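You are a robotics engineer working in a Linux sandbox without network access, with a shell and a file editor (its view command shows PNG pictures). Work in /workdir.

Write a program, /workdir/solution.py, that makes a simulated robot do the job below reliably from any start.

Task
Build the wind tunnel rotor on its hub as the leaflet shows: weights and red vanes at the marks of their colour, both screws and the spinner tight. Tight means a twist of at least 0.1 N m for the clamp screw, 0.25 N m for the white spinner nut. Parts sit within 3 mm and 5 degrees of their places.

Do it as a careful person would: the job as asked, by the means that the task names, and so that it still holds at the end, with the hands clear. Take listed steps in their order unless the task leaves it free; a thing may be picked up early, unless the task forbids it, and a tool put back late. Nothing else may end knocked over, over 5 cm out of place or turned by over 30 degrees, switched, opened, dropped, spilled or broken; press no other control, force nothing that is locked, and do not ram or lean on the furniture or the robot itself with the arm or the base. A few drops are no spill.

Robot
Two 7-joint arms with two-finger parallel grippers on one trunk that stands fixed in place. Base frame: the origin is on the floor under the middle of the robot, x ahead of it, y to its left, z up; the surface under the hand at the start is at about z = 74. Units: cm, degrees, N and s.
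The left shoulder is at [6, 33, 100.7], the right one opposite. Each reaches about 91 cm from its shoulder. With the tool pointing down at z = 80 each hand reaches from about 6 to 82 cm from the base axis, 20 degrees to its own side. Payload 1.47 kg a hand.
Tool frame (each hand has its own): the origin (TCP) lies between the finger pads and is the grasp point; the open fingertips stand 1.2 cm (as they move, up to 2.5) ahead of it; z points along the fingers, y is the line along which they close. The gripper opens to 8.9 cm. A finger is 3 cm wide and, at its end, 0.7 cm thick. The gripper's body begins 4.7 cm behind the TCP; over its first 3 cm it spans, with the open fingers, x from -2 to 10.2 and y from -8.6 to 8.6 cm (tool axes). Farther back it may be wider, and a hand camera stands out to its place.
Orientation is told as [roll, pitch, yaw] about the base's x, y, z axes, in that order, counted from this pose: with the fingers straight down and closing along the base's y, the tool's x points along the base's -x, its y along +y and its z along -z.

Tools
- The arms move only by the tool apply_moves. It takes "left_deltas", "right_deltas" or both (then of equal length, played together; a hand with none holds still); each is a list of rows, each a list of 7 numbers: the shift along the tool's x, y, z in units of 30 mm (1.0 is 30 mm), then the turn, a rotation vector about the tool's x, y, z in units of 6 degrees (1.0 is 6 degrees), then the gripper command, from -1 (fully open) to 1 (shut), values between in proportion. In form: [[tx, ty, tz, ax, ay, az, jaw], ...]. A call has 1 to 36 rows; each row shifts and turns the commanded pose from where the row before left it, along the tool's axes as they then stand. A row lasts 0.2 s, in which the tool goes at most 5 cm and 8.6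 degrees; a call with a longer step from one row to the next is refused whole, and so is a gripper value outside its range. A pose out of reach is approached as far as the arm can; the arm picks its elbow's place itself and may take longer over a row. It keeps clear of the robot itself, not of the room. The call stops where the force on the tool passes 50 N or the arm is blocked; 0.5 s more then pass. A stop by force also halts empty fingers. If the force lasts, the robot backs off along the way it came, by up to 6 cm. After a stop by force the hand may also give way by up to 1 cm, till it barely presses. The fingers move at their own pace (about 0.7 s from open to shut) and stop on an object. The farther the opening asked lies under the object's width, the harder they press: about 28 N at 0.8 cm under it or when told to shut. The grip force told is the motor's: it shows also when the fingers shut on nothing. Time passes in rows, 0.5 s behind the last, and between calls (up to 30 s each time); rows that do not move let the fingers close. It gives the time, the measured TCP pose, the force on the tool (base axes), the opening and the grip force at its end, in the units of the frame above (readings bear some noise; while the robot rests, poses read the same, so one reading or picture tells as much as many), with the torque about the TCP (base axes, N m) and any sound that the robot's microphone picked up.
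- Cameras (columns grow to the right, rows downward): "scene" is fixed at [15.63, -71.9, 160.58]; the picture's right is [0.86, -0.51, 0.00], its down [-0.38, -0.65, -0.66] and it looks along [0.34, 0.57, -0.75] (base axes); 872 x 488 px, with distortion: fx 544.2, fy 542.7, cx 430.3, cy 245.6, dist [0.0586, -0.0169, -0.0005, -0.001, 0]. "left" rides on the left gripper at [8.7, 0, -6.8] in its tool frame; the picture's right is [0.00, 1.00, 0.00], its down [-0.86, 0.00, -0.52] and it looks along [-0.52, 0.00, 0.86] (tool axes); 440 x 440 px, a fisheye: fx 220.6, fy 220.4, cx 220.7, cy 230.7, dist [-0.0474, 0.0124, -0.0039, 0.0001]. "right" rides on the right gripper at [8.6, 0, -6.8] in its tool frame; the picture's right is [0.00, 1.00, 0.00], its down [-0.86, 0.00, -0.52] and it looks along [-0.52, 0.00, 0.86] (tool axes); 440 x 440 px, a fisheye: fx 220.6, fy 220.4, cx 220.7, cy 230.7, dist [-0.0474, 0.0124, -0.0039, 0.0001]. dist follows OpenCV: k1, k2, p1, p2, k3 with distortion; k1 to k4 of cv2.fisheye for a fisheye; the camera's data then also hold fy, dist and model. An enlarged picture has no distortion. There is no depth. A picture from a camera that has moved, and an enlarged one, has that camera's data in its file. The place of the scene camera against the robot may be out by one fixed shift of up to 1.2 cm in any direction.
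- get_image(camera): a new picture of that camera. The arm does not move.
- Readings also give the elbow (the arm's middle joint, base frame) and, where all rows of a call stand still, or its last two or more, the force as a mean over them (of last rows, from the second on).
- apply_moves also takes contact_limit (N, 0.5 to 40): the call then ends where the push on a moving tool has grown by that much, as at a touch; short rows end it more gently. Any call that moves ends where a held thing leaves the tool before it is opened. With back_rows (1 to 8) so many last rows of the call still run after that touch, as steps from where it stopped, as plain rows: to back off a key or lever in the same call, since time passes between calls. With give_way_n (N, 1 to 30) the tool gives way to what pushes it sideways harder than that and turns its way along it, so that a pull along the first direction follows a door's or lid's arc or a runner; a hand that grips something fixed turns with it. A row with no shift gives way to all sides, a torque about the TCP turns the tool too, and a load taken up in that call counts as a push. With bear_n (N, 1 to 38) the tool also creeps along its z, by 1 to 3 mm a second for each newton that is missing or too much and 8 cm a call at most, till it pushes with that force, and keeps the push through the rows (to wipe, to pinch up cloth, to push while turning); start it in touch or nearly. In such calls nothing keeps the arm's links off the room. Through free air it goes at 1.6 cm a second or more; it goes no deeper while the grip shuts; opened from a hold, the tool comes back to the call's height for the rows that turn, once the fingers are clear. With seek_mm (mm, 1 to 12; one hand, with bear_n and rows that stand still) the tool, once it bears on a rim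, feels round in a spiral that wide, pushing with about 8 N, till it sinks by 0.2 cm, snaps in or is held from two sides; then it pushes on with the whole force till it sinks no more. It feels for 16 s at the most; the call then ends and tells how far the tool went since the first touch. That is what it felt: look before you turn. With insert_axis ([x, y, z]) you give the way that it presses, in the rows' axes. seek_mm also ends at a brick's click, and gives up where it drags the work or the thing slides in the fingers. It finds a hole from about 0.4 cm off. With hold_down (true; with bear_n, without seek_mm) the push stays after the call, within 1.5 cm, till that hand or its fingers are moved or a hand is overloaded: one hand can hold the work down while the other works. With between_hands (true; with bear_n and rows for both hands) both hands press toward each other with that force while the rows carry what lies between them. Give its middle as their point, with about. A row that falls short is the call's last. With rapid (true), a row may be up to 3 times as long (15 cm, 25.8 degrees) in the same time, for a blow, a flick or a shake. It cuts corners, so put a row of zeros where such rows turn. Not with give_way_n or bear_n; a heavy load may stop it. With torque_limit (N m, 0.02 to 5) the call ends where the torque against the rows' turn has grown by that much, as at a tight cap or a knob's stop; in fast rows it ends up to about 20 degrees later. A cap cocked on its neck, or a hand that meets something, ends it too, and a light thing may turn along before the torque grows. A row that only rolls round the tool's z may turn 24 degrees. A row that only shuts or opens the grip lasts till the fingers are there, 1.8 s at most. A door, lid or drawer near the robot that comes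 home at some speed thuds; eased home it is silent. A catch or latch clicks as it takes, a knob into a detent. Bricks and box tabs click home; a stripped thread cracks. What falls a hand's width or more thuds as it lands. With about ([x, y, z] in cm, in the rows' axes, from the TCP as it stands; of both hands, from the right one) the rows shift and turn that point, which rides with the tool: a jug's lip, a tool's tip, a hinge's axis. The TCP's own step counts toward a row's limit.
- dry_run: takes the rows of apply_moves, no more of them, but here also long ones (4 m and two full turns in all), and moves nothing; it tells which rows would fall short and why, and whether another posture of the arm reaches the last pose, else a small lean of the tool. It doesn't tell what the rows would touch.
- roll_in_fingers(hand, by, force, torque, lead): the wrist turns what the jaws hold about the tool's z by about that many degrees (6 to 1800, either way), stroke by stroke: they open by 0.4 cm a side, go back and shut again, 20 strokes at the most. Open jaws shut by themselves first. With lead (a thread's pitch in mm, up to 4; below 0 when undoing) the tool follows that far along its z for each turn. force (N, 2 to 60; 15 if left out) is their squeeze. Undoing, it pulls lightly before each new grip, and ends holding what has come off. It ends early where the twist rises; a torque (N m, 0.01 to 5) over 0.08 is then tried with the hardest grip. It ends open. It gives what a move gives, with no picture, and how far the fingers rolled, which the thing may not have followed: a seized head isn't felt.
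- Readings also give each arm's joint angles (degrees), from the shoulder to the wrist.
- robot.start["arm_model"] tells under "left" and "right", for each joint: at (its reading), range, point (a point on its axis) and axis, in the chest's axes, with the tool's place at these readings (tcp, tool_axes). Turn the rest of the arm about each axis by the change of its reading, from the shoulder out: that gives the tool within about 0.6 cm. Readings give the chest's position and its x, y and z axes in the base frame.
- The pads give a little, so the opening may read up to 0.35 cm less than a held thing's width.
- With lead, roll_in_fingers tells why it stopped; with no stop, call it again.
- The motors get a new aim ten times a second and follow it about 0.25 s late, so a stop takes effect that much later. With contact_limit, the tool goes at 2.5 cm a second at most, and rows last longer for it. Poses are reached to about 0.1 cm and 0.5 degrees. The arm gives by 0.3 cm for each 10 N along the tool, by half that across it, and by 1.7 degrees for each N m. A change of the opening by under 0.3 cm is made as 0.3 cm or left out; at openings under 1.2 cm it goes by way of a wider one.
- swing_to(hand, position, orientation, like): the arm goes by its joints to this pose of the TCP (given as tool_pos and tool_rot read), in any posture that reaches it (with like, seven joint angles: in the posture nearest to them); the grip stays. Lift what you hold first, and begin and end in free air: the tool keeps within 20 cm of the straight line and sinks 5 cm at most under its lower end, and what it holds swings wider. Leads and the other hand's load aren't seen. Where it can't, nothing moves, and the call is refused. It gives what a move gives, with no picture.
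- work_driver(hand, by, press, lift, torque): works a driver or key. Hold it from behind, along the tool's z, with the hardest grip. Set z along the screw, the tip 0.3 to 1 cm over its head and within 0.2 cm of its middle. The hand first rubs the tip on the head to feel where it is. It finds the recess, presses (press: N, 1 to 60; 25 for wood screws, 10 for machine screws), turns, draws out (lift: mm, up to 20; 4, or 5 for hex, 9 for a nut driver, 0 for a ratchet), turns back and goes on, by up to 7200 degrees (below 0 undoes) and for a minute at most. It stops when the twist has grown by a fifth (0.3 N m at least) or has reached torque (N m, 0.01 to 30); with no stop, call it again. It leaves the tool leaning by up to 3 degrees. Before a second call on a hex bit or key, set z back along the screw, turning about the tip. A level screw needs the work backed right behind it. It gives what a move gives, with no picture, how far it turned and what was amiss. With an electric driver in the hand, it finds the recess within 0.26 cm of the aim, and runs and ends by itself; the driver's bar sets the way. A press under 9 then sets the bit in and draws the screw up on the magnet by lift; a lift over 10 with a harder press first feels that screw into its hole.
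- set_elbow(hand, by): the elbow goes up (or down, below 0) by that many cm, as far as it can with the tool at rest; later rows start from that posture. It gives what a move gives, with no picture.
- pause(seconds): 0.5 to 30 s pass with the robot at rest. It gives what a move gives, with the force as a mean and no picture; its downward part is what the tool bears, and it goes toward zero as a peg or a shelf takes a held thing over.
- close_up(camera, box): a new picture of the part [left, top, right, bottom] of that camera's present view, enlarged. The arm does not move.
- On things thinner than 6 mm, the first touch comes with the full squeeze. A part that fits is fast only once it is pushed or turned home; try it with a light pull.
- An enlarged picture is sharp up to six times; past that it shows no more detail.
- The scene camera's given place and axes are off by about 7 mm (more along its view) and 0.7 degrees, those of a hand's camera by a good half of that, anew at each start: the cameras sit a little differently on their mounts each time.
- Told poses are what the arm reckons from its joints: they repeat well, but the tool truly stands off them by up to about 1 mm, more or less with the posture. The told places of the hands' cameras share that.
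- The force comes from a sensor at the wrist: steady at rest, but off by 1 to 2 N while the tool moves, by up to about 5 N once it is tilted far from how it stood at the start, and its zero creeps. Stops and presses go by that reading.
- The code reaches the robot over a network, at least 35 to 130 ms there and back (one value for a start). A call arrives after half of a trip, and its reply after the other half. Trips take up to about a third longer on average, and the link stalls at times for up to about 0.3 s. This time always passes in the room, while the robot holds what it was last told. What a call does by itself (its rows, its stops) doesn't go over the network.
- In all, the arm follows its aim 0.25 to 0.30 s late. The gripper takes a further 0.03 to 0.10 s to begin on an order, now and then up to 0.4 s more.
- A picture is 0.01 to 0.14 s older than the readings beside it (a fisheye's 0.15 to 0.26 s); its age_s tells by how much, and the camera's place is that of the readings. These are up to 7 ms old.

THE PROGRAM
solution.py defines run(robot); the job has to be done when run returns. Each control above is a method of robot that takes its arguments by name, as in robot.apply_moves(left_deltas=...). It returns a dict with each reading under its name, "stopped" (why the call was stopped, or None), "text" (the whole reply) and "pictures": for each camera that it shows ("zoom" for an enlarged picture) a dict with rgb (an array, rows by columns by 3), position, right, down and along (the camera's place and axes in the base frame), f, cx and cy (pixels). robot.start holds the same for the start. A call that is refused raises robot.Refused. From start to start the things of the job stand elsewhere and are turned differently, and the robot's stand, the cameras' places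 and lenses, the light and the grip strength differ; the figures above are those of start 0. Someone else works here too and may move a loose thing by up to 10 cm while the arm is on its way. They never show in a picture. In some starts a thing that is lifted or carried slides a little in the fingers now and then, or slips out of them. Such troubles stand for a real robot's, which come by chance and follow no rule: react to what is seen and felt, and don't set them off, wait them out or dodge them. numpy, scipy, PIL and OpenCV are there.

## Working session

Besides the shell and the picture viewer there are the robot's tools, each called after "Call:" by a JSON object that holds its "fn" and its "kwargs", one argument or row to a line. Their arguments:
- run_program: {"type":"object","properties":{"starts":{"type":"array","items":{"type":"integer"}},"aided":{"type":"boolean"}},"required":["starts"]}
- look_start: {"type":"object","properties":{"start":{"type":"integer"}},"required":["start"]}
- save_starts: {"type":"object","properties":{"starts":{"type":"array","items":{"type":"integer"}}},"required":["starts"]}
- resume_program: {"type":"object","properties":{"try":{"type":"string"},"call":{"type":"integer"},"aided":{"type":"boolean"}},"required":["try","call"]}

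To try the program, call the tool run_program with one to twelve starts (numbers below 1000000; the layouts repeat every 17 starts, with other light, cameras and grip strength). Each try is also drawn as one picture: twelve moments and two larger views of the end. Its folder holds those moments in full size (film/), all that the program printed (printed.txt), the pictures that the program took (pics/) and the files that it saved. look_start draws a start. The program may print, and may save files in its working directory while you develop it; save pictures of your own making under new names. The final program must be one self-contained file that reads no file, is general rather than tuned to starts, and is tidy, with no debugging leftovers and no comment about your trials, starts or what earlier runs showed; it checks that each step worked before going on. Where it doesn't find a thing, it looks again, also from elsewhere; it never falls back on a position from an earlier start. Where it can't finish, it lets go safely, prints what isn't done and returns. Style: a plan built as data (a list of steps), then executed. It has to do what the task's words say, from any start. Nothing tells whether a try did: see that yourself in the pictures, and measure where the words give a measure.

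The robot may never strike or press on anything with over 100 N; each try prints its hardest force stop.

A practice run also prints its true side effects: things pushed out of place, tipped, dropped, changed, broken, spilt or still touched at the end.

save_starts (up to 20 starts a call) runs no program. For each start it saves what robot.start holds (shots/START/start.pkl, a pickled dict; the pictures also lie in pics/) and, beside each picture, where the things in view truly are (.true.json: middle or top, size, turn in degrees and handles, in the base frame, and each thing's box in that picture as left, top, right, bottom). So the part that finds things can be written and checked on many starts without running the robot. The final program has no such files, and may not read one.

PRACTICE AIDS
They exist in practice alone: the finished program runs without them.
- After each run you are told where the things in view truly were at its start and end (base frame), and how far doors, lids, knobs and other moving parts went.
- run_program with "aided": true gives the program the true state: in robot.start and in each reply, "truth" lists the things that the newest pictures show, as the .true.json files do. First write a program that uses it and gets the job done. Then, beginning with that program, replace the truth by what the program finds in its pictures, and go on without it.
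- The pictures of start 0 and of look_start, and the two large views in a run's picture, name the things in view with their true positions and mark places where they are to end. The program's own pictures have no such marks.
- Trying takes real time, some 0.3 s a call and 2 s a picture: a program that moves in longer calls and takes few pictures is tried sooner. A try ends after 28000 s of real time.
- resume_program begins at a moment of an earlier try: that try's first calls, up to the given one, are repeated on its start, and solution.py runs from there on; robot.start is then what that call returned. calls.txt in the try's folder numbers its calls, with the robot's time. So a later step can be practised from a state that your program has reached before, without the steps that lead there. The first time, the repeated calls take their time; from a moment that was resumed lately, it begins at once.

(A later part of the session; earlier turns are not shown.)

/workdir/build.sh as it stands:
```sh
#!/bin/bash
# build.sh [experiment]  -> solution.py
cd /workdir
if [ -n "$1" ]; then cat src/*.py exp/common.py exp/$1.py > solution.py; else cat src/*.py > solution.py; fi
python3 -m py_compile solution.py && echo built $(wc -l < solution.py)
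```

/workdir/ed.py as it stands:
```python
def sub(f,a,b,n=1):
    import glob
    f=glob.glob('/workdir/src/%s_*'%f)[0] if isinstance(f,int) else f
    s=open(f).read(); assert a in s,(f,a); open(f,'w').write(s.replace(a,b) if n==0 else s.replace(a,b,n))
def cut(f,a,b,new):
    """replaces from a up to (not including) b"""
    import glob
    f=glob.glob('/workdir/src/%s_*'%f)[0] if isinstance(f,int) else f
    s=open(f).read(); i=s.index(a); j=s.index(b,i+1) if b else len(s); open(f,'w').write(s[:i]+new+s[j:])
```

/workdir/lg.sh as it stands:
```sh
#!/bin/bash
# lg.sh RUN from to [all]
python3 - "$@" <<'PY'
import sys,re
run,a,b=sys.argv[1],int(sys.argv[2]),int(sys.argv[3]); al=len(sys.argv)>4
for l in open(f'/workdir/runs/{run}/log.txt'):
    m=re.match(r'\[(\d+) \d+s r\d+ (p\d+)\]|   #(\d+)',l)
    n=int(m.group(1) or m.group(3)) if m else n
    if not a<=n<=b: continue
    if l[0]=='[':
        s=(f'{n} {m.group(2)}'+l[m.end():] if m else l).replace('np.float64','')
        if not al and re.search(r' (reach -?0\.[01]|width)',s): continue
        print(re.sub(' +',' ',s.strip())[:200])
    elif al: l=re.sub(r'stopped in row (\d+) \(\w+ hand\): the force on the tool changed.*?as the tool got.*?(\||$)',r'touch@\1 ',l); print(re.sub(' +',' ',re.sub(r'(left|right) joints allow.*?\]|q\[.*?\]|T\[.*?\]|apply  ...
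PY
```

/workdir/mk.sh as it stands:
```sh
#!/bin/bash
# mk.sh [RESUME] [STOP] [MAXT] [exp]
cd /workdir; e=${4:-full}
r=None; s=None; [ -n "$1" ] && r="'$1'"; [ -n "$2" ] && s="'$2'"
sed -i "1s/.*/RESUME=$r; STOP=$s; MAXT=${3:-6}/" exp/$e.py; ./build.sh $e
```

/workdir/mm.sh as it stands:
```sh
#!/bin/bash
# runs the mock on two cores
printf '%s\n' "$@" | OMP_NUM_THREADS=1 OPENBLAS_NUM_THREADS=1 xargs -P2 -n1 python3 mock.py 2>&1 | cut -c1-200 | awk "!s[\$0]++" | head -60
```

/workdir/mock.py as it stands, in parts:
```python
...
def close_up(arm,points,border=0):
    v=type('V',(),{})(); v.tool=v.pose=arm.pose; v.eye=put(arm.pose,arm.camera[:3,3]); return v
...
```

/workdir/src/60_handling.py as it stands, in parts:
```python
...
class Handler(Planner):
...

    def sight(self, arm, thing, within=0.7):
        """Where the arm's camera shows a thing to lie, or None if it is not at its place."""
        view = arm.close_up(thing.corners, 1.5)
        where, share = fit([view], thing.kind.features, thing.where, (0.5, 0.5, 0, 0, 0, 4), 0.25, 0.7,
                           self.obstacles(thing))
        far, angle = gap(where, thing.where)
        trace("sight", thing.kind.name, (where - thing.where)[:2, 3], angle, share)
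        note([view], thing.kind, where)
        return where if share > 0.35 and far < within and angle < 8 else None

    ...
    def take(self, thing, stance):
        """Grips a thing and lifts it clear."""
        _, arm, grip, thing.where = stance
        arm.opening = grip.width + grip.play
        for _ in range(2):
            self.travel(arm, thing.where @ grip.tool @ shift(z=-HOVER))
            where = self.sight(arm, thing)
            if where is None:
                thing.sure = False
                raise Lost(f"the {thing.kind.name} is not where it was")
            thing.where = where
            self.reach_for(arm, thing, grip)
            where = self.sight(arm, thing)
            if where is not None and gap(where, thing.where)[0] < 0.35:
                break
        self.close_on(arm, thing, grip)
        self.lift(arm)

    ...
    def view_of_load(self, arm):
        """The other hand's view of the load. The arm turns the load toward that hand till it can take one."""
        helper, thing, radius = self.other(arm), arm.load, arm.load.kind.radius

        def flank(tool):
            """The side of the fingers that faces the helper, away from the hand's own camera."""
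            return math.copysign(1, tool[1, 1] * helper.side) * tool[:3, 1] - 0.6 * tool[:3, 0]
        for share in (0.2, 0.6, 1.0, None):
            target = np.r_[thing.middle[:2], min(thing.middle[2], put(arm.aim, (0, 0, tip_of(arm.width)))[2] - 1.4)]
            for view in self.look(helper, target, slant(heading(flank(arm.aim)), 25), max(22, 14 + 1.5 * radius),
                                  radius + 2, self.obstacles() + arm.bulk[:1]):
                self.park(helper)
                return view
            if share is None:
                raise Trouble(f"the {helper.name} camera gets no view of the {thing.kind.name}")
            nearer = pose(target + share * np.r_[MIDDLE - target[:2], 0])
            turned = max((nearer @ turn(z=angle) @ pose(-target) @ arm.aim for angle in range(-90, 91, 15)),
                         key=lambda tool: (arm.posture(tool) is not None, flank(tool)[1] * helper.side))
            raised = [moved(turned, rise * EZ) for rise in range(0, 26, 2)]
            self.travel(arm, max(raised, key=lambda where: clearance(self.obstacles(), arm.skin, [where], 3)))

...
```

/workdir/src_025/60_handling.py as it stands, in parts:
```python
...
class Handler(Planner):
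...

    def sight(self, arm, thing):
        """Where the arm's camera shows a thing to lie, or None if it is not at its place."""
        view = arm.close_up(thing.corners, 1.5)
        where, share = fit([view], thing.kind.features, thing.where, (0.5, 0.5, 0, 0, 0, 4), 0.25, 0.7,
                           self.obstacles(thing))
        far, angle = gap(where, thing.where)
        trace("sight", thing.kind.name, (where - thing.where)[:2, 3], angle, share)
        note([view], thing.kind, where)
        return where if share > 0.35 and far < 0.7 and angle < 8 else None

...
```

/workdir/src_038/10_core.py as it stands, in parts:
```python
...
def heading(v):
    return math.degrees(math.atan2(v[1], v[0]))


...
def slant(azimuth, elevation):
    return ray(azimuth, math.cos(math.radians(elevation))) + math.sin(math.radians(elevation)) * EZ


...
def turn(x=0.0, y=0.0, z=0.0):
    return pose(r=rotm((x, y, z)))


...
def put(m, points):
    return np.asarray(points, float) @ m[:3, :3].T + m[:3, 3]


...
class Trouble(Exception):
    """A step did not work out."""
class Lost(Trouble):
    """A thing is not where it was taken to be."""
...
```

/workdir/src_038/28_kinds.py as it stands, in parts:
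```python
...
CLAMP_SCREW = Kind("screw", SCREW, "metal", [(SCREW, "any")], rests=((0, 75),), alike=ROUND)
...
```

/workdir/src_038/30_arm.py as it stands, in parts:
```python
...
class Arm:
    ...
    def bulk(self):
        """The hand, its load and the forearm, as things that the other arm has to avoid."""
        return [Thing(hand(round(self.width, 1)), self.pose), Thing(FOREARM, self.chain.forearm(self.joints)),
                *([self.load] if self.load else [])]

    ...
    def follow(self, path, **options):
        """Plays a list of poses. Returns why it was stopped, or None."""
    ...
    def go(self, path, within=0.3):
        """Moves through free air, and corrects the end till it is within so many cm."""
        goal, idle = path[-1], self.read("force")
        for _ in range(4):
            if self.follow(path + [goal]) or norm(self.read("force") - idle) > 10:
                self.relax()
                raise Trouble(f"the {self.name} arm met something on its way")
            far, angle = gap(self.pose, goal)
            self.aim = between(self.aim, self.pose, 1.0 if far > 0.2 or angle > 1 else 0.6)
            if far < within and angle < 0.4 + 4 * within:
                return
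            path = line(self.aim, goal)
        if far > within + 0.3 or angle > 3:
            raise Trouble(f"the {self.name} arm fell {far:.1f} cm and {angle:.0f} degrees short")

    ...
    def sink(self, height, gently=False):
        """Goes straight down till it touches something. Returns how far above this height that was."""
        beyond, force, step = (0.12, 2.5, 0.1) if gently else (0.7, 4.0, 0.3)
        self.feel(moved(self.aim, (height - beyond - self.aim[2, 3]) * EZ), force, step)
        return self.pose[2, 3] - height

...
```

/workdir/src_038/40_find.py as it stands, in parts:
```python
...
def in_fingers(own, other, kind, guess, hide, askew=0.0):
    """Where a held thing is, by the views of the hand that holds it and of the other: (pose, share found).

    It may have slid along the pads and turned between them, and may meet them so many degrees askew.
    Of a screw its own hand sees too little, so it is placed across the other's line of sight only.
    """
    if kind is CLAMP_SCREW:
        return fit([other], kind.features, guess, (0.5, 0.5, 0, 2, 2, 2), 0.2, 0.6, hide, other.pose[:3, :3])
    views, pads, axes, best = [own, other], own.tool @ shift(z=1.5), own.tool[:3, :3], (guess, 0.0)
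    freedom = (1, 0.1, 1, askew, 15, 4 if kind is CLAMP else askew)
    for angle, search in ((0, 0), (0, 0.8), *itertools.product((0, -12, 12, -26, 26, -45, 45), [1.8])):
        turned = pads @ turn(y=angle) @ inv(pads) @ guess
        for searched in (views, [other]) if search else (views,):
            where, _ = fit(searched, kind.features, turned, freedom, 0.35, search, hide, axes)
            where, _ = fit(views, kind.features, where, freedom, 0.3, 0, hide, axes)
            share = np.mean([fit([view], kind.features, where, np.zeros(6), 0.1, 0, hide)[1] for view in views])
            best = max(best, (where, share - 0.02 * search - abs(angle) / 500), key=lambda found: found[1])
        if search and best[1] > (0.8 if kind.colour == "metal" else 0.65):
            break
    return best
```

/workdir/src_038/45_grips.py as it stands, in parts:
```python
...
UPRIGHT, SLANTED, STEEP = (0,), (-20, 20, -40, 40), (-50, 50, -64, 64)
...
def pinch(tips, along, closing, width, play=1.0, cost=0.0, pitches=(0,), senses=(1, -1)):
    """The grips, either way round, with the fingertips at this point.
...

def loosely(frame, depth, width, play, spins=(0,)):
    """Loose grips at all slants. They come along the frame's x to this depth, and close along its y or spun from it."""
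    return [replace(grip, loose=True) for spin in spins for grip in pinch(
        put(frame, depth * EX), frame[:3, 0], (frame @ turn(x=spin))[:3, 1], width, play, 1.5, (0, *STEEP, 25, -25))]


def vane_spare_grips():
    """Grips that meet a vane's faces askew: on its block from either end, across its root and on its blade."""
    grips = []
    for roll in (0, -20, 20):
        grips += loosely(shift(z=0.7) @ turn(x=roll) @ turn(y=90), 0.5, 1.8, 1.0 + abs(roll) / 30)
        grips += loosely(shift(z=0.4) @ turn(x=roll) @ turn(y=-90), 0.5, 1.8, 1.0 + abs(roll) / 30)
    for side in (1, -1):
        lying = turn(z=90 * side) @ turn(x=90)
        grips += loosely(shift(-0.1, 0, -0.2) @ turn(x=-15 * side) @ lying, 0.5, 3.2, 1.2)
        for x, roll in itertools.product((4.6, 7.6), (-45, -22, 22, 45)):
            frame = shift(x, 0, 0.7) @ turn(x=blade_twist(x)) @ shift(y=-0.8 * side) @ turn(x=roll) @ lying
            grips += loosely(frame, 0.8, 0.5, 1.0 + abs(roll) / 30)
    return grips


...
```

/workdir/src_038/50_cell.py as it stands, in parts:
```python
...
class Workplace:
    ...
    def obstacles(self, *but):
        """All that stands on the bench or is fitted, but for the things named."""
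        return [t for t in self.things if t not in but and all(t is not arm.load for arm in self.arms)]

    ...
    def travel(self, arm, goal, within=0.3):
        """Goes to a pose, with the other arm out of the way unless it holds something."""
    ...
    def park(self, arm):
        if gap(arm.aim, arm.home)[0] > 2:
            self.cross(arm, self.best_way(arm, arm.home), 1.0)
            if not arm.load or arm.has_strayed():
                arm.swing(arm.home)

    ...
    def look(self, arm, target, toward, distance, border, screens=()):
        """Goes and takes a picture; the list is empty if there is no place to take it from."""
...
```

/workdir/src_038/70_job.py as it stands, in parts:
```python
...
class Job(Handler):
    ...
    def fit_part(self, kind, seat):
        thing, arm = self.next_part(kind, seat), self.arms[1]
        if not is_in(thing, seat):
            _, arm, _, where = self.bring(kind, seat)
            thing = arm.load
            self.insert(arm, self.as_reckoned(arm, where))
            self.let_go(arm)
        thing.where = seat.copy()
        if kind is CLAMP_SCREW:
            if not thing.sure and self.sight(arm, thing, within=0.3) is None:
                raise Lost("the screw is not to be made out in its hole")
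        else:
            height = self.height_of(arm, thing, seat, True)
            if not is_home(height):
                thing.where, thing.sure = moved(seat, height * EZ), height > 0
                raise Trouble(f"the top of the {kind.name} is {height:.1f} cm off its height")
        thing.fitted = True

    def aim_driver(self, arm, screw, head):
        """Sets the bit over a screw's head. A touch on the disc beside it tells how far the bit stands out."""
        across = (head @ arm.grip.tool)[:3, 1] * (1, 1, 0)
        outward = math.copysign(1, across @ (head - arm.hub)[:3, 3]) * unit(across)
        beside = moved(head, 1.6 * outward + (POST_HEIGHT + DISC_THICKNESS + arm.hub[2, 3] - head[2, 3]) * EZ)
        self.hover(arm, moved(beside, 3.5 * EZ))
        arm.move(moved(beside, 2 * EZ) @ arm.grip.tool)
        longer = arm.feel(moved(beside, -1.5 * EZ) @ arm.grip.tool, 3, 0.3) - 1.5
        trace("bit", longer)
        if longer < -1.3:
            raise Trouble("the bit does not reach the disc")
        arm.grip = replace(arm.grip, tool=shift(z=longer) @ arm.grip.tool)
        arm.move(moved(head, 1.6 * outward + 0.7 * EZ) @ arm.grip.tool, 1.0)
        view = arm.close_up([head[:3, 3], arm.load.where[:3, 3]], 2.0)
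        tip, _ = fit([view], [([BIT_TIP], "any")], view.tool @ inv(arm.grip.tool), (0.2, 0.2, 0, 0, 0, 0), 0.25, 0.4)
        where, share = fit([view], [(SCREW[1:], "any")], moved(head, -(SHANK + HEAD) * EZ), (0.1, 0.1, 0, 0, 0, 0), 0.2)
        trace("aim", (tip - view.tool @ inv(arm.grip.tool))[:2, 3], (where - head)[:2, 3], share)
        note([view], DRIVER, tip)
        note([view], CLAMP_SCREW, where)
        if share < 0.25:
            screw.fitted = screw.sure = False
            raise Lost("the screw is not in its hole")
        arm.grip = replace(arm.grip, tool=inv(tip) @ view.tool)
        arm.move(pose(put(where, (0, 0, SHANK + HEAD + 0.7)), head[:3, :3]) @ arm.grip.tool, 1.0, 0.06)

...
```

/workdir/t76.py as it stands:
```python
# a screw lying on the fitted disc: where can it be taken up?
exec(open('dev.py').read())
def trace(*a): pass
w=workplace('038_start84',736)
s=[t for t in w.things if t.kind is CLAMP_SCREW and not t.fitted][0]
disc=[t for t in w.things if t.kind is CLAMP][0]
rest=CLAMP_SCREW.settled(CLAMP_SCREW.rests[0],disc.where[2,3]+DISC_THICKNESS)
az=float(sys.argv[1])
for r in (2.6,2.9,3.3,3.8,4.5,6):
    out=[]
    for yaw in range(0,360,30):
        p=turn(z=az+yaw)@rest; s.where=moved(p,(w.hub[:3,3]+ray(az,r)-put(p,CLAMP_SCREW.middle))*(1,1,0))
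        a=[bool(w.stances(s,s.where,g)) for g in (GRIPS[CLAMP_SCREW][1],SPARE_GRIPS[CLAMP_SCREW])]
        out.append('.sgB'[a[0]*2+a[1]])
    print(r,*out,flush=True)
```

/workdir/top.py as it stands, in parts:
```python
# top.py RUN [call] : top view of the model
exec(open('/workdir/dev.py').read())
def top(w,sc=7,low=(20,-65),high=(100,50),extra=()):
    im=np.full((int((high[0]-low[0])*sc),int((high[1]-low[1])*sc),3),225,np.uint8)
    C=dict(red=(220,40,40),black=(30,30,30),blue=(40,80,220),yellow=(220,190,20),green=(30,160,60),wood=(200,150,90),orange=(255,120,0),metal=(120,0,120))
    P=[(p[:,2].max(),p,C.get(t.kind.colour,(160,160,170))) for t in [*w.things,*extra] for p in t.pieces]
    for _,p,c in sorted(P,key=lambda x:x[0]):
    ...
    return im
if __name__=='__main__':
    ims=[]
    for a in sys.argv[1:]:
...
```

```bash
cd /workdir && export OMP_NUM_THREADS=1; PYTHONPATH=. python3 - <<'E'
from ed import *
cut(45,"def loosely(","def vane_spare_grips",'''def loosely(frame, depth, width, play, spins=(0,)):
    """Loose grips at all slants, and upright ones with the part near either edge of the pads.

    They come along the frame's x to this depth, and close along its y or spun from it.
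    """
    grips = []
    for spun in (frame @ turn(x=spin) for spin in spins):
        for aside, pitches in ((0, (0, *STEEP, 25, -25)), (-1.1, UPRIGHT), (1.1, UPRIGHT)):
            grips += pinch(put(spun, (depth, 0, aside)), *spun[:3, :2].T, width, play, 1.5 + abs(aside), pitches)
    return [replace(grip, loose=True) for grip in grips]


''')
sub(30,"(0.12, 2.5, 0.1) if gently","(0.3, 2.5, 0.1) if gently")
sub(70,"""        if kind is CLAMP_SCREW:
            if not thing.sure and self.sight(arm, thing, within=0.3) is None:
                raise Lost("the screw is not to be made out in its hole")
        else:
""","""        if kind is not CLAMP_SCREW:
""")
sub(60,"def sight(self, arm, thing, within=0.7):","def sight(self, arm, thing):")
sub(60,"far < within and angle < 8","far < 0.7 and angle < 8")
sub(70,"        if share < 0.25:\n            screw.fitted","        if share < (0.2 if screw.sure else 0.6):\n            screw.fitted")
sub(70,'"the screw is not in its hole"','"the screw is not to be made out in its hole"')
E
sed -n '/^def loosely/,/^def vane_spare/p' src/45_grips.py; python3 t76.py -100 & python3 t76.py 30 > o1.txt; wait; cat o1.txt; grep -a "STEP fit screw 2" runs/038_start84/log.txt
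```

```text
def loosely(frame, depth, width, play, spins=(0,)):
    """Loose grips at all slants, and upright ones with the part near either edge of the pads.

    They come along the frame's x to this depth, and close along its y or spun from it.
    """
    grips = []
    for spun in (frame @ turn(x=spin) for spin in spins):
        for aside, pitches in ((0, (0, *STEEP, 25, -25)), (-1.1, UPRIGHT), (1.1, UPRIGHT)):
            grips += pinch(put(spun, (depth, 0, aside)), *spun[:3, :2].T, width, play, 1.5 + abs(aside), pitches)
    return [replace(grip, loose=True) for grip in grips]


def vane_spare_grips():
2.6 s s s s s s s s s s s s
2.9 s s s s s s s s s s s s
3.3 B s s s s s s s s s s s
3.8 B s s s s s B s s s s s
4.5 B B B s B B B B B s B B
6 B B B B B B B B B B B B
2.6 . . . . . . . . . . . .
2.9 . . . . . . . . . . . .
3.3 . . . . . . . . . . . .
3.8 s s s s s s . . . s s s
4.5 s s B s s s s s B s s s
6 B B B B B B B B B B B B
[668 1459s r1684 p136] STEP fit screw 2
[736 1659s r1995 p150] STEP fit screw 2
[772 1728s r2074 p162] STEP fit screw 2
[907 1959s r2297 p205] STEP fit screw 2
[1125 2345s r2622 p272] STEP fit screw 2
[1353 2781s r3016 p343] STEP fit screw 2
[1389 2849s r3091 p355] STEP fit screw 2
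[1524 3083s r3312 p398] STEP fit screw 2
```

```bash
cd /workdir && ./mk.sh 038_start84 "" 5; ./lg.sh 038_start80 0 2000 | grep -B7 -A8 "fell 6.4"; ./lg.sh 038_start82 0 2000 | grep -B4 -A6 "fingers met"; grep -a -m1 -B3 -A2 "hardest at" runs/038_start88/log.txt | sed -E 's/q\[[^]]*\]//; s/(left|right) joints allow.*\]//' | cut -c1-200
```

```text
built 2610
494 p104 insert black vane -0.01 [-0.2 -0.7 0.5] [-0.11 -0.06]
499 p104 height black vane -0.01
500 p104 STEP fit black vane 4
500 p104 route black vane [ 55.2 -56.49 76.55] [('right', 1.8, 3.6)]
502 p105 sight black vane [ 0.05 -0.09] 0.01 0.71
504 p106 sight black vane [-0.01 -0. ] 0.07 0.69
508 p107 load [-0.08 0.01 -0.02] 0.00 0.41
512 p107 TROUBLE fit black vane 4 the left arm fell 6.4 cm and 8 degrees short
519 p107 STEP fit black vane 4
519 p107 route black vane [ 30.04 -55.11 76.55] [('right', 1.8, (5.6))]
521 p108 sight black vane [-0.13 0.05] 0.92 0.77
523 p109 sight black vane [-0.01 -0.03] 0.08 0.92
527 p110 load [-0.01 -0.04 0.02] 0.00 0.77
532 p110 insert black vane 1.56 [-0.3 -0.4 0. ] [-0.06 0.02]
535 p110 insert black vane 0.08 [ 2.3 -2.2 -1. ] [-0.11 0.1 ]
539 p110 height black vane -0.03
708 p146 examined green ring [52.98 6.91 74.7 ] [-0.06 -0.04 -0.05] 0.00 0.91
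708 p146 route green ring [52.93 6.87 74.65] [('right', 5.35, 2.7)]
713 p147 sight green ring [-0.08 0.01] 0.72 1.00
714 p147 reach 0.68 [-0.11 -0.02 -0.68]
714 p147 TROUBLE fit green ring 1 the fingers met something on their way to the green ring
715 p147 STEP fit green ring 1
725 p150 examined green ring [52.85 6.88 74.65]
745 p156 examined green ring [57.91 8.27 74.65] [0.01 0. 0. ] 0.00 1.00
745 p156 route green ring [57.92 8.27 74.65] [('left', 5.35, 2.7)]
748 p157 sight green ring [ 0.07 -0.02] 0.16 0.67
750 p158 sight green ring [-0.02 0.03] 0.07 0.92
   #776 apply r 8 {} p[51.04, -15.74, 93.1] r[-0.2, 0.0, -29.4] F[0.6, 1.0, -1.7] T[-0.19, 0.06, 0.01] w5.31 g27.9   
[777 1769s r2084 p167] load [-0.   -0.03  0.  ] 0.00 0.87
   #778 apply r 2 {} p[51.0, -15.75, 91.51] r[-0.2, 0.0, -28.9] F[0.8, 1.0, -1.6] T[-0.19, 0.09, 0.01] w5.31 g27.8   
   #779 apply r 7 {'contact_limit': 4.0} p[51.13, -15.92, 90.73] r[-0.6, -0.4, -28.9] F[3.2, 2.9, -2.3] T[-0.17, -0.08, 0.02] w5.31 g27.1  stopped in row 5 (right hand): the force on the tool passed i
[779 1772s r2088 p167] insert spinner 0.01 [ 3.2  2.9 -2.3] [ 0.12 -0.13]
   #780 apply r 25 {'bear_n': 4} p[50.75, -15.77, 90.65] r[0.0, -0.5, 161.4] F[-6.1, 3.8, 2.4] T[0.5, 0.19, 0.04] w5.31 g27.0    | stops so far: 1, the hardest at 50 N
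```

Call:
{"fn": "resume_program", "kwargs": {
  "try": "038_start84",
  "call": 736
}}

```text
start 84: the program ran to its end; ended at 2220 s after 166 calls; force stops 0; side effects: none; picture: runs/040_start84/film.png
truly, at the start (base frame, cm): brass balance weight middle [29.9, 32.9, 75.4], turned 117.0 degrees; brass balance weight middle [30.9, 22.5, 75.4], turned 152.0 degrees; blue balance weight middle [29.9, 27.3, 75.4], turned -134.0 degrees; blue balance weight middle [37.4, 8.4, 75.4], turned -46.0 degrees; steel dowel pin middle [40.5, 31.6, 76.8], turned -90.0 degrees; steel dowel pin middle [40.5, 27.4, 76.8], turned -90.0 degrees; black rotor vane middle [50.0, -30.1, 76.6], turned -84.0 degrees; black rotor vane middle [69.7, -31.2, 75.2], turned 2.0 degrees; red gauge vane middle [41.7, -31.1, 76.6], turned -84.0 degrees; black rotor vane middle [54.2, -29.6, 76.6], turned -84.0 degrees; black rotor vane middle [67.9, -12.3, 75.1], turned 16.0 degrees; black rotor vane middle [39.8, -12.9, 75.1], turned 164.0 degrees; red gauge vane middle [58.4, -29.2, 76.6], turned -84.0 degrees; black rotor vane middle [42.2, -19.1, 75.1], turned -16.0 degrees; rotor clamp disc middle [57.8, 19.7, 75.0], turned 139.0 degrees; yellow power ring middle [41.9, 48.1, 74.9], turned -148.0 degrees
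truly, at the end (base frame, cm): steel dowel pin middle [47.0, -2.1, 81.2], turned -22.0 degrees; steel dowel pin middle [54.2, -1.7, 81.2], turned 116.0 degrees; black rotor vane middle [47.0, -12.4, 80.5], turned -109.0 degrees; black rotor vane middle [61.1, -5.6, 80.5], turned -19.0 degrees; red gauge vane middle [40.6, -6.8, 80.6], turned -154.0 degrees; black rotor vane middle [55.5, -11.9, 80.5], turned -64.0 degrees; black rotor vane middle [40.1, 1.8, 80.5], turned 161.0 degrees; black rotor vane middle [54.3, 8.6, 80.5], turned 71.0 degrees; red gauge vane middle [60.6, 2.9, 80.6], turned 26.0 degrees; black rotor vane middle [45.8, 8.1, 80.5], turned 116.0 degrees; rotor clamp disc middle [50.6, -2.0, 83.0], turned 93.0 degrees; yellow power ring middle [50.6, -2.0, 85.0], turned 146.0 degrees; green radio ring middle [50.7, -2.0, 86.5], turned 165.0 degrees; clamp screw middle [50.8, -5.5, 82.1], turned 150.0 degrees; clamp screw middle [50.4, 1.7, 82.1], turned -79.0 degrees; white spinner nut middle [50.6, -1.9, 90.0], turned 123.0 degrees
left []
real 904 cpu 23
```

```bash
cd /workdir && grep -a "#50[79] \|#51[0-8] " runs/038_start80/log.txt | sed -E 's/(left|right) joints allow.*\]//; s/T\[[^]]*\]//' | cut -c1-260; ./lg.sh 040_start84 736 800; ./lg.sh 038_start80 0 2000 | grep -B6 -A12 "slipped"
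```

```text
   #507 apply r 19 {} p[48.19, -33.34, 87.17] r[0.2, -0.1, 56.0] F[-0.2, -0.7, -0.2]  w1.8 g27.8 q[-16, -1, 16, 135, 1, 46, 123]  
   #509 apply l 32 {} p[35.68, -28.41, 94.56] r[35.2, 25.5, -126.4] F[-0.2, 0.5, -0.4]  w8.87 g0.0 q[72, 33, 4, 84, -51, 58, 147]  left hand out of reach, approached as far as the arm can: row 29 (row 29: the arm would meet the other arm; short by 1.4 cm and 2
   #510 apply l 4 {} p[35.69, -28.37, 94.6] r[35.2, 25.5, -126.4] F[0.0, 0.2, -0.6]  w8.87 g0.2 q[72, 33, 4, 84, -52, 58, 147]  left hand out of reach, approached as far as the arm can: row 1 (row 1: the arm would meet the other arm; short by 2.1 cm and 3.0 de
   #511 apply l 4 {} p[35.7, -28.37, 94.6] r[35.2, 25.5, -126.4] F[-0.2, 0.1, -0.4]  w8.87 g0.0 q[72, 33, 4, 84, -52, 58, 147]  left hand out of reach, approached as far as the arm can: row 1 (row 1: the arm would meet the other arm; short by 2.1 cm and 3.0 de
   #512 apply l 4 {} p[35.69, -28.37, 94.6] r[35.2, 25.5, -126.4] F[-0.1, 0.1, -0.6]  w8.87 g0.0 q[72, 33, 4, 84, -52, 58, 147]  left hand out of reach, approached as far as the arm can: row 1 (row 1: the arm would meet the other arm; short by 2.1 cm and 3.0 d
   #513 apply r 5 {'contact_limit': 25} p[48.29, -33.36, 88.7] r[0.2, -0.1, 56.0] F[-0.2, -0.5, -0.2]  w1.8 g28.4 q[-16, -3, 16, 134, 1, 49, 123]  
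   #514 apply l 29 {} p[33.2, 45.09, 113.76] r[0.3, -0.1, -159.8] F[-0.1, -0.2, 0.2]  w8.87 g0.0 q[51, -53, -38, 116, -31, 108, 35]  
   #515 swing l 0  p[33.0, 44.98, 113.97] r[-0.1, 0.0, -159.9] F[-0.2, -0.1, -0.3]  w8.87 g0.0 q[-24, -33, 0, 118, 0, 95, -4]  
   #516 apply r 36 {} p[57.47, -78.48, 82.74] r[0.0, -14.0, -135.1] F[-0.2, -0.1, -0.4]  w1.8 g27.4 q[-42, 56, 10, 56, -23, 72, -73]  
   #517 apply r 16 {'contact_limit': 4.0} p[57.48, -78.48, 80.04] r[0.0, -13.9, -135.1] F[-0.1, 0.0, 0.3]  w1.8 g27.7 q[-42, 58, 10, 58, -24, 69, -72] stopped in row 10 (right hand): the force on the tool changed by as much as was asked; the commanded pose now
   #518 apply r 3 {} p[57.48, -78.49, 80.04] r[0.0, -13.9, -135.0] F[-0.1, -0.1, 0.2]  w2.41 g0.1 q[-42, 58, 10, 58, -24, 69, -72]  
736 p0 STEP fit screw 2
746 p3 examined screw [50.87 -5.58 82.64] [-0.8 0.77 0.18] 75.00 0.82
746 p3 route screw [50.07 -4.81 82.82] [('right', 1.3, 8.4)]
749 p4 sight screw [-0.02 -0.21] 1.32 0.73
751 p5 sight screw [ 0.08 -0.28] 1.28 0.73
767 p8 examined screw [34.05 9.08 74.34] [ 0.03 -0.27 0.12] 75.00 0.85
767 p8 route screw [34.07 8.81 74.46] [('right', 0.58, 0.4), ('left', 1.08, 3.9)]
770 p9 sight screw [ 0.08 -0.09] 0.01 0.96
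772 p10 sight screw [-0.19 0.33] 2.09 0.89
774 p11 sight screw [-0.08 0.02] 0.59 0.95
776 p12 sight screw [-0.07 0.28] 3.03 0.89
782 p14 handover [-0.13 0.04 0.04] [-0.16 0.89 -0.06] 0.89
790 p15 load [0.01 0.04 0.04] 0.00 0.94
795 p15 insert screw 0.05 [ 0.6 -0.7 1.6] [0.05 0.06]
798 p15 STEP tighten screw 2
798 p15 route driver [ 71.08 -42.28 85.55] [('right', 4.2, 0.5)]
358 p75 route clamp disc [ 69.38 -12.27 75.05] [('right', 3.8, 0.5)]
360 p76 sight clamp disc [0.05 0. ] 0.06 0.89
362 p77 sight clamp disc [ 0.03 -0.04] 0.03 0.78
368 p77 route black vane [ 35.09 -36.97 75.1 ] [('right', 1.8, (1.9)), ('left', 0.5, 0), ('right', 1.8, 2.0)]
370 p78 sight black vane [-0.01 -0.06] 0.16 0.91
372 p79 sight black vane [0.03 0.03] 0.19 0.84
375 p79 TROUBLE fit black vane 1 the black vane slipped out of the right hand
375 p79 STEP fit black vane 1
385 p82 examined black vane [ 35.02 -36.28 75.48] [ 3.27 2.96 -0.46] 75.13 0.75
394 p85 examined black vane [ 38.29 -33.31 75.02] [ 0.01 -0.06 0.01] 75.46 0.75
394 p85 route black vane [ 38.3 -33.38 75.03] [('right', 3.2, (4.1)), ('left', 0.5, 0), ('right', 1.8, (2.5))]
398 p86 sight black vane [-0.13 -0.01] 0.12 0.82
400 p87 sight black vane [-0.04 -0.01] 0.21 0.59
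406 p89 handover [ 0. -0.06 0.01] [0.78 0.18 1.78] 0.49
415 p91 handover [-0.1 0.09 -0.03] [-1.11 0.93 -2.65] 0.56
422 p92 load [ 0.07 -0.07 0.1 ] 0.00 0.30
428 p94 load2 [-0.02 -0.07 0.33] 3.53 0.55 1
430 p94 insert black vane 0.43 [ 0.6 -1.5 0.4] [ 0.06 -0.05]
433 p94 pushed 0.07
```

```bash
cd /workdir && sed -n 1,60p src/10_core.py
```

```text
import contextlib
import functools
import itertools
import math
from collections import Counter, namedtuple
from dataclasses import dataclass, replace

import cv2
import numpy as np
from scipy import ndimage
from scipy.spatial import ConvexHull
from scipy.spatial.transform import Rotation

# ---------------------------------------------------------------- geometry
# Lengths are in cm, angles in degrees. A pose is a 4 x 4 matrix.

DOWN = np.diag([-1.0, 1.0, -1.0])      # the tool's axes at orientation [0, 0, 0]
EX, EY, EZ = np.eye(3)


def unit(v):
    v = np.asarray(v, float)
    return v / max(np.linalg.norm(v), 1e-12)


def norm(v):
    return float(np.linalg.norm(v))


def wrap(angle, period=360.0):
    return (angle + period / 2) % period - period / 2


def heading(v):
    return math.degrees(math.atan2(v[1], v[0]))


def ray(angle, length=1.0):
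    a = math.radians(angle)
    return np.array([math.cos(a) * length, math.sin(a) * length, 0.0])


def slant(azimuth, elevation):
    return ray(azimuth, math.cos(math.radians(elevation))) + math.sin(math.radians(elevation)) * EZ


def rotm(rotvec):
    """The matrix of a rotation vector given in degrees."""
    return cv2.Rodrigues(np.radians(np.asarray(rotvec, float)))[0]


def rotv(matrix):
    return Rotation.from_matrix(matrix[:3, :3]).as_rotvec(degrees=True)


def pose(p=(0, 0, 0), r=None):
    m = np.eye(4)
    m[:3, 3] = p
    if r is not None:
        m[:3, :3] = r
```

```bash
cd /workdir && export OMP_NUM_THREADS=1; grep -n -A3 "^class Trouble\|^class Lost" src/*.py; grep -n "except \|suppress" src/*.py; cat final.py
```

```text
src/10_core.py:113:class Trouble(Exception):
src/10_core.py-114-    """A step did not work out."""
src/10_core.py-115-
src/10_core.py-116-
src/10_core.py:117:class Lost(Trouble):
src/10_core.py-118-    """A thing is not where it was taken to be."""
src/10_core.py-119-
src/10_core.py-120-
src/30_arm.py:212:            with contextlib.suppress(self.robot.Refused):
src/70_job.py:235:    except (Trouble, robot.Refused) as trouble:
"""src/*.py without the development calls -> solution.py"""
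import ast,glob,re,sys,collections
s=''.join(open(f).read() for f in sorted(glob.glob('/workdir/src/*.py')))
out=[l for l in s.split('\n') if not re.match(r'\s*(trace|note)\(',l)]
s='\n'.join(out); assert not re.search(r'\b(trace|note)\(',s)
tree=ast.parse(s)
for f in ast.walk(tree):
    if isinstance(f,ast.FunctionDef):
        st={n.id for n in ast.walk(f) if isinstance(n,ast.Name) and isinstance(n.ctx,ast.Store)}|{a.arg for a in f.args.args}
        ld={n.id for n in ast.walk(f) if isinstance(n,ast.Name) and isinstance(n.ctx,ast.Load)}
        un=st-ld-{'_','self'}
        if un: print('unused in',f.name,un)
words=collections.Counter(re.findall(r'\w+',s))
names=[n.name for n in ast.walk(tree) if isinstance(n,(ast.FunctionDef,ast.ClassDef))]+[t.id for n in tree.body if isinstance(n,ast.Assign) for x in n.targets for t in ast.walk(x) if isinstance(t,ast.Name)]
names+=[a.asname or a.name for n in tree.body if isinstance(n,(ast.Import,ast.ImportFrom)) for a in n.names]
names+=[n.attr for n in ast.walk(tree) if isinstance(n,ast.Attribute) and isinstance(n.ctx,ast.Store)]
print('once only',[n for n in names if words[n]<2])
print('long',[(i+1,len(l)) for i,l in enumerate(out) if len(l)>120])
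open(sys.argv[1] if len(sys.argv)>1 else '/workdir/solution.py','w').write(s); print(len(out),'lines')
```

```bash
cd /workdir && export OMP_NUM_THREADS=1; PYTHONPATH=. python3 - <<'E'
from ed import *
sub(10,'''    """A thing is not where it was taken to be."""
''','''    """A thing is not where it was taken to be."""


class OutOfReach(Trouble):
    """An arm did not get to where it was sent."""
''')
sub(30,'raise Trouble(f"the {self.name} arm fell','raise OutOfReach(f"the {self.name} arm fell')
sub(50,"""        if where is None:
            return []
        self.travel(arm, where, 0.5)
        arm.follow([arm.aim])
        return [arm.close_up(target, border)]
""","""        if where is not None:
            with contextlib.suppress(OutOfReach):
                self.travel(arm, where, 0.5)
                arm.follow([arm.aim])
                return [arm.close_up(target, border)]
        return []
""")
sub(60,"""            for view in self.look(helper, target, slant(heading(flank(arm.aim)), 25), max(22, 14 + 1.5 * radius),
                                  radius + 2, self.obstacles() + arm.bulk[:1]):
                self.park(helper)
                return view
""","""            views = self.look(helper, target, slant(heading(flank(arm.aim)), 25), max(22, 14 + 1.5 * radius),
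                              radius + 2, self.obstacles() + arm.bulk[:1])
            self.park(helper)
            if views:
                return views[0]
""")
E
grep -n "is_held\|contact_limit\|spinner" mock.py | head -20; ./mm.sh 12 16 2>&1 | tail
```

```text
12 ok 62s calls 395 rows 4496 swings 11 aside 2 forearm 3.0 high [ 6. 11.]
16 ok 64s calls 422 rows 4783 swings 17 aside 2 forearm 5.0 high [ 7. 14.]
```

```bash
cd /workdir && ./mk.sh "" "" 14
```

```text
built 2616
```

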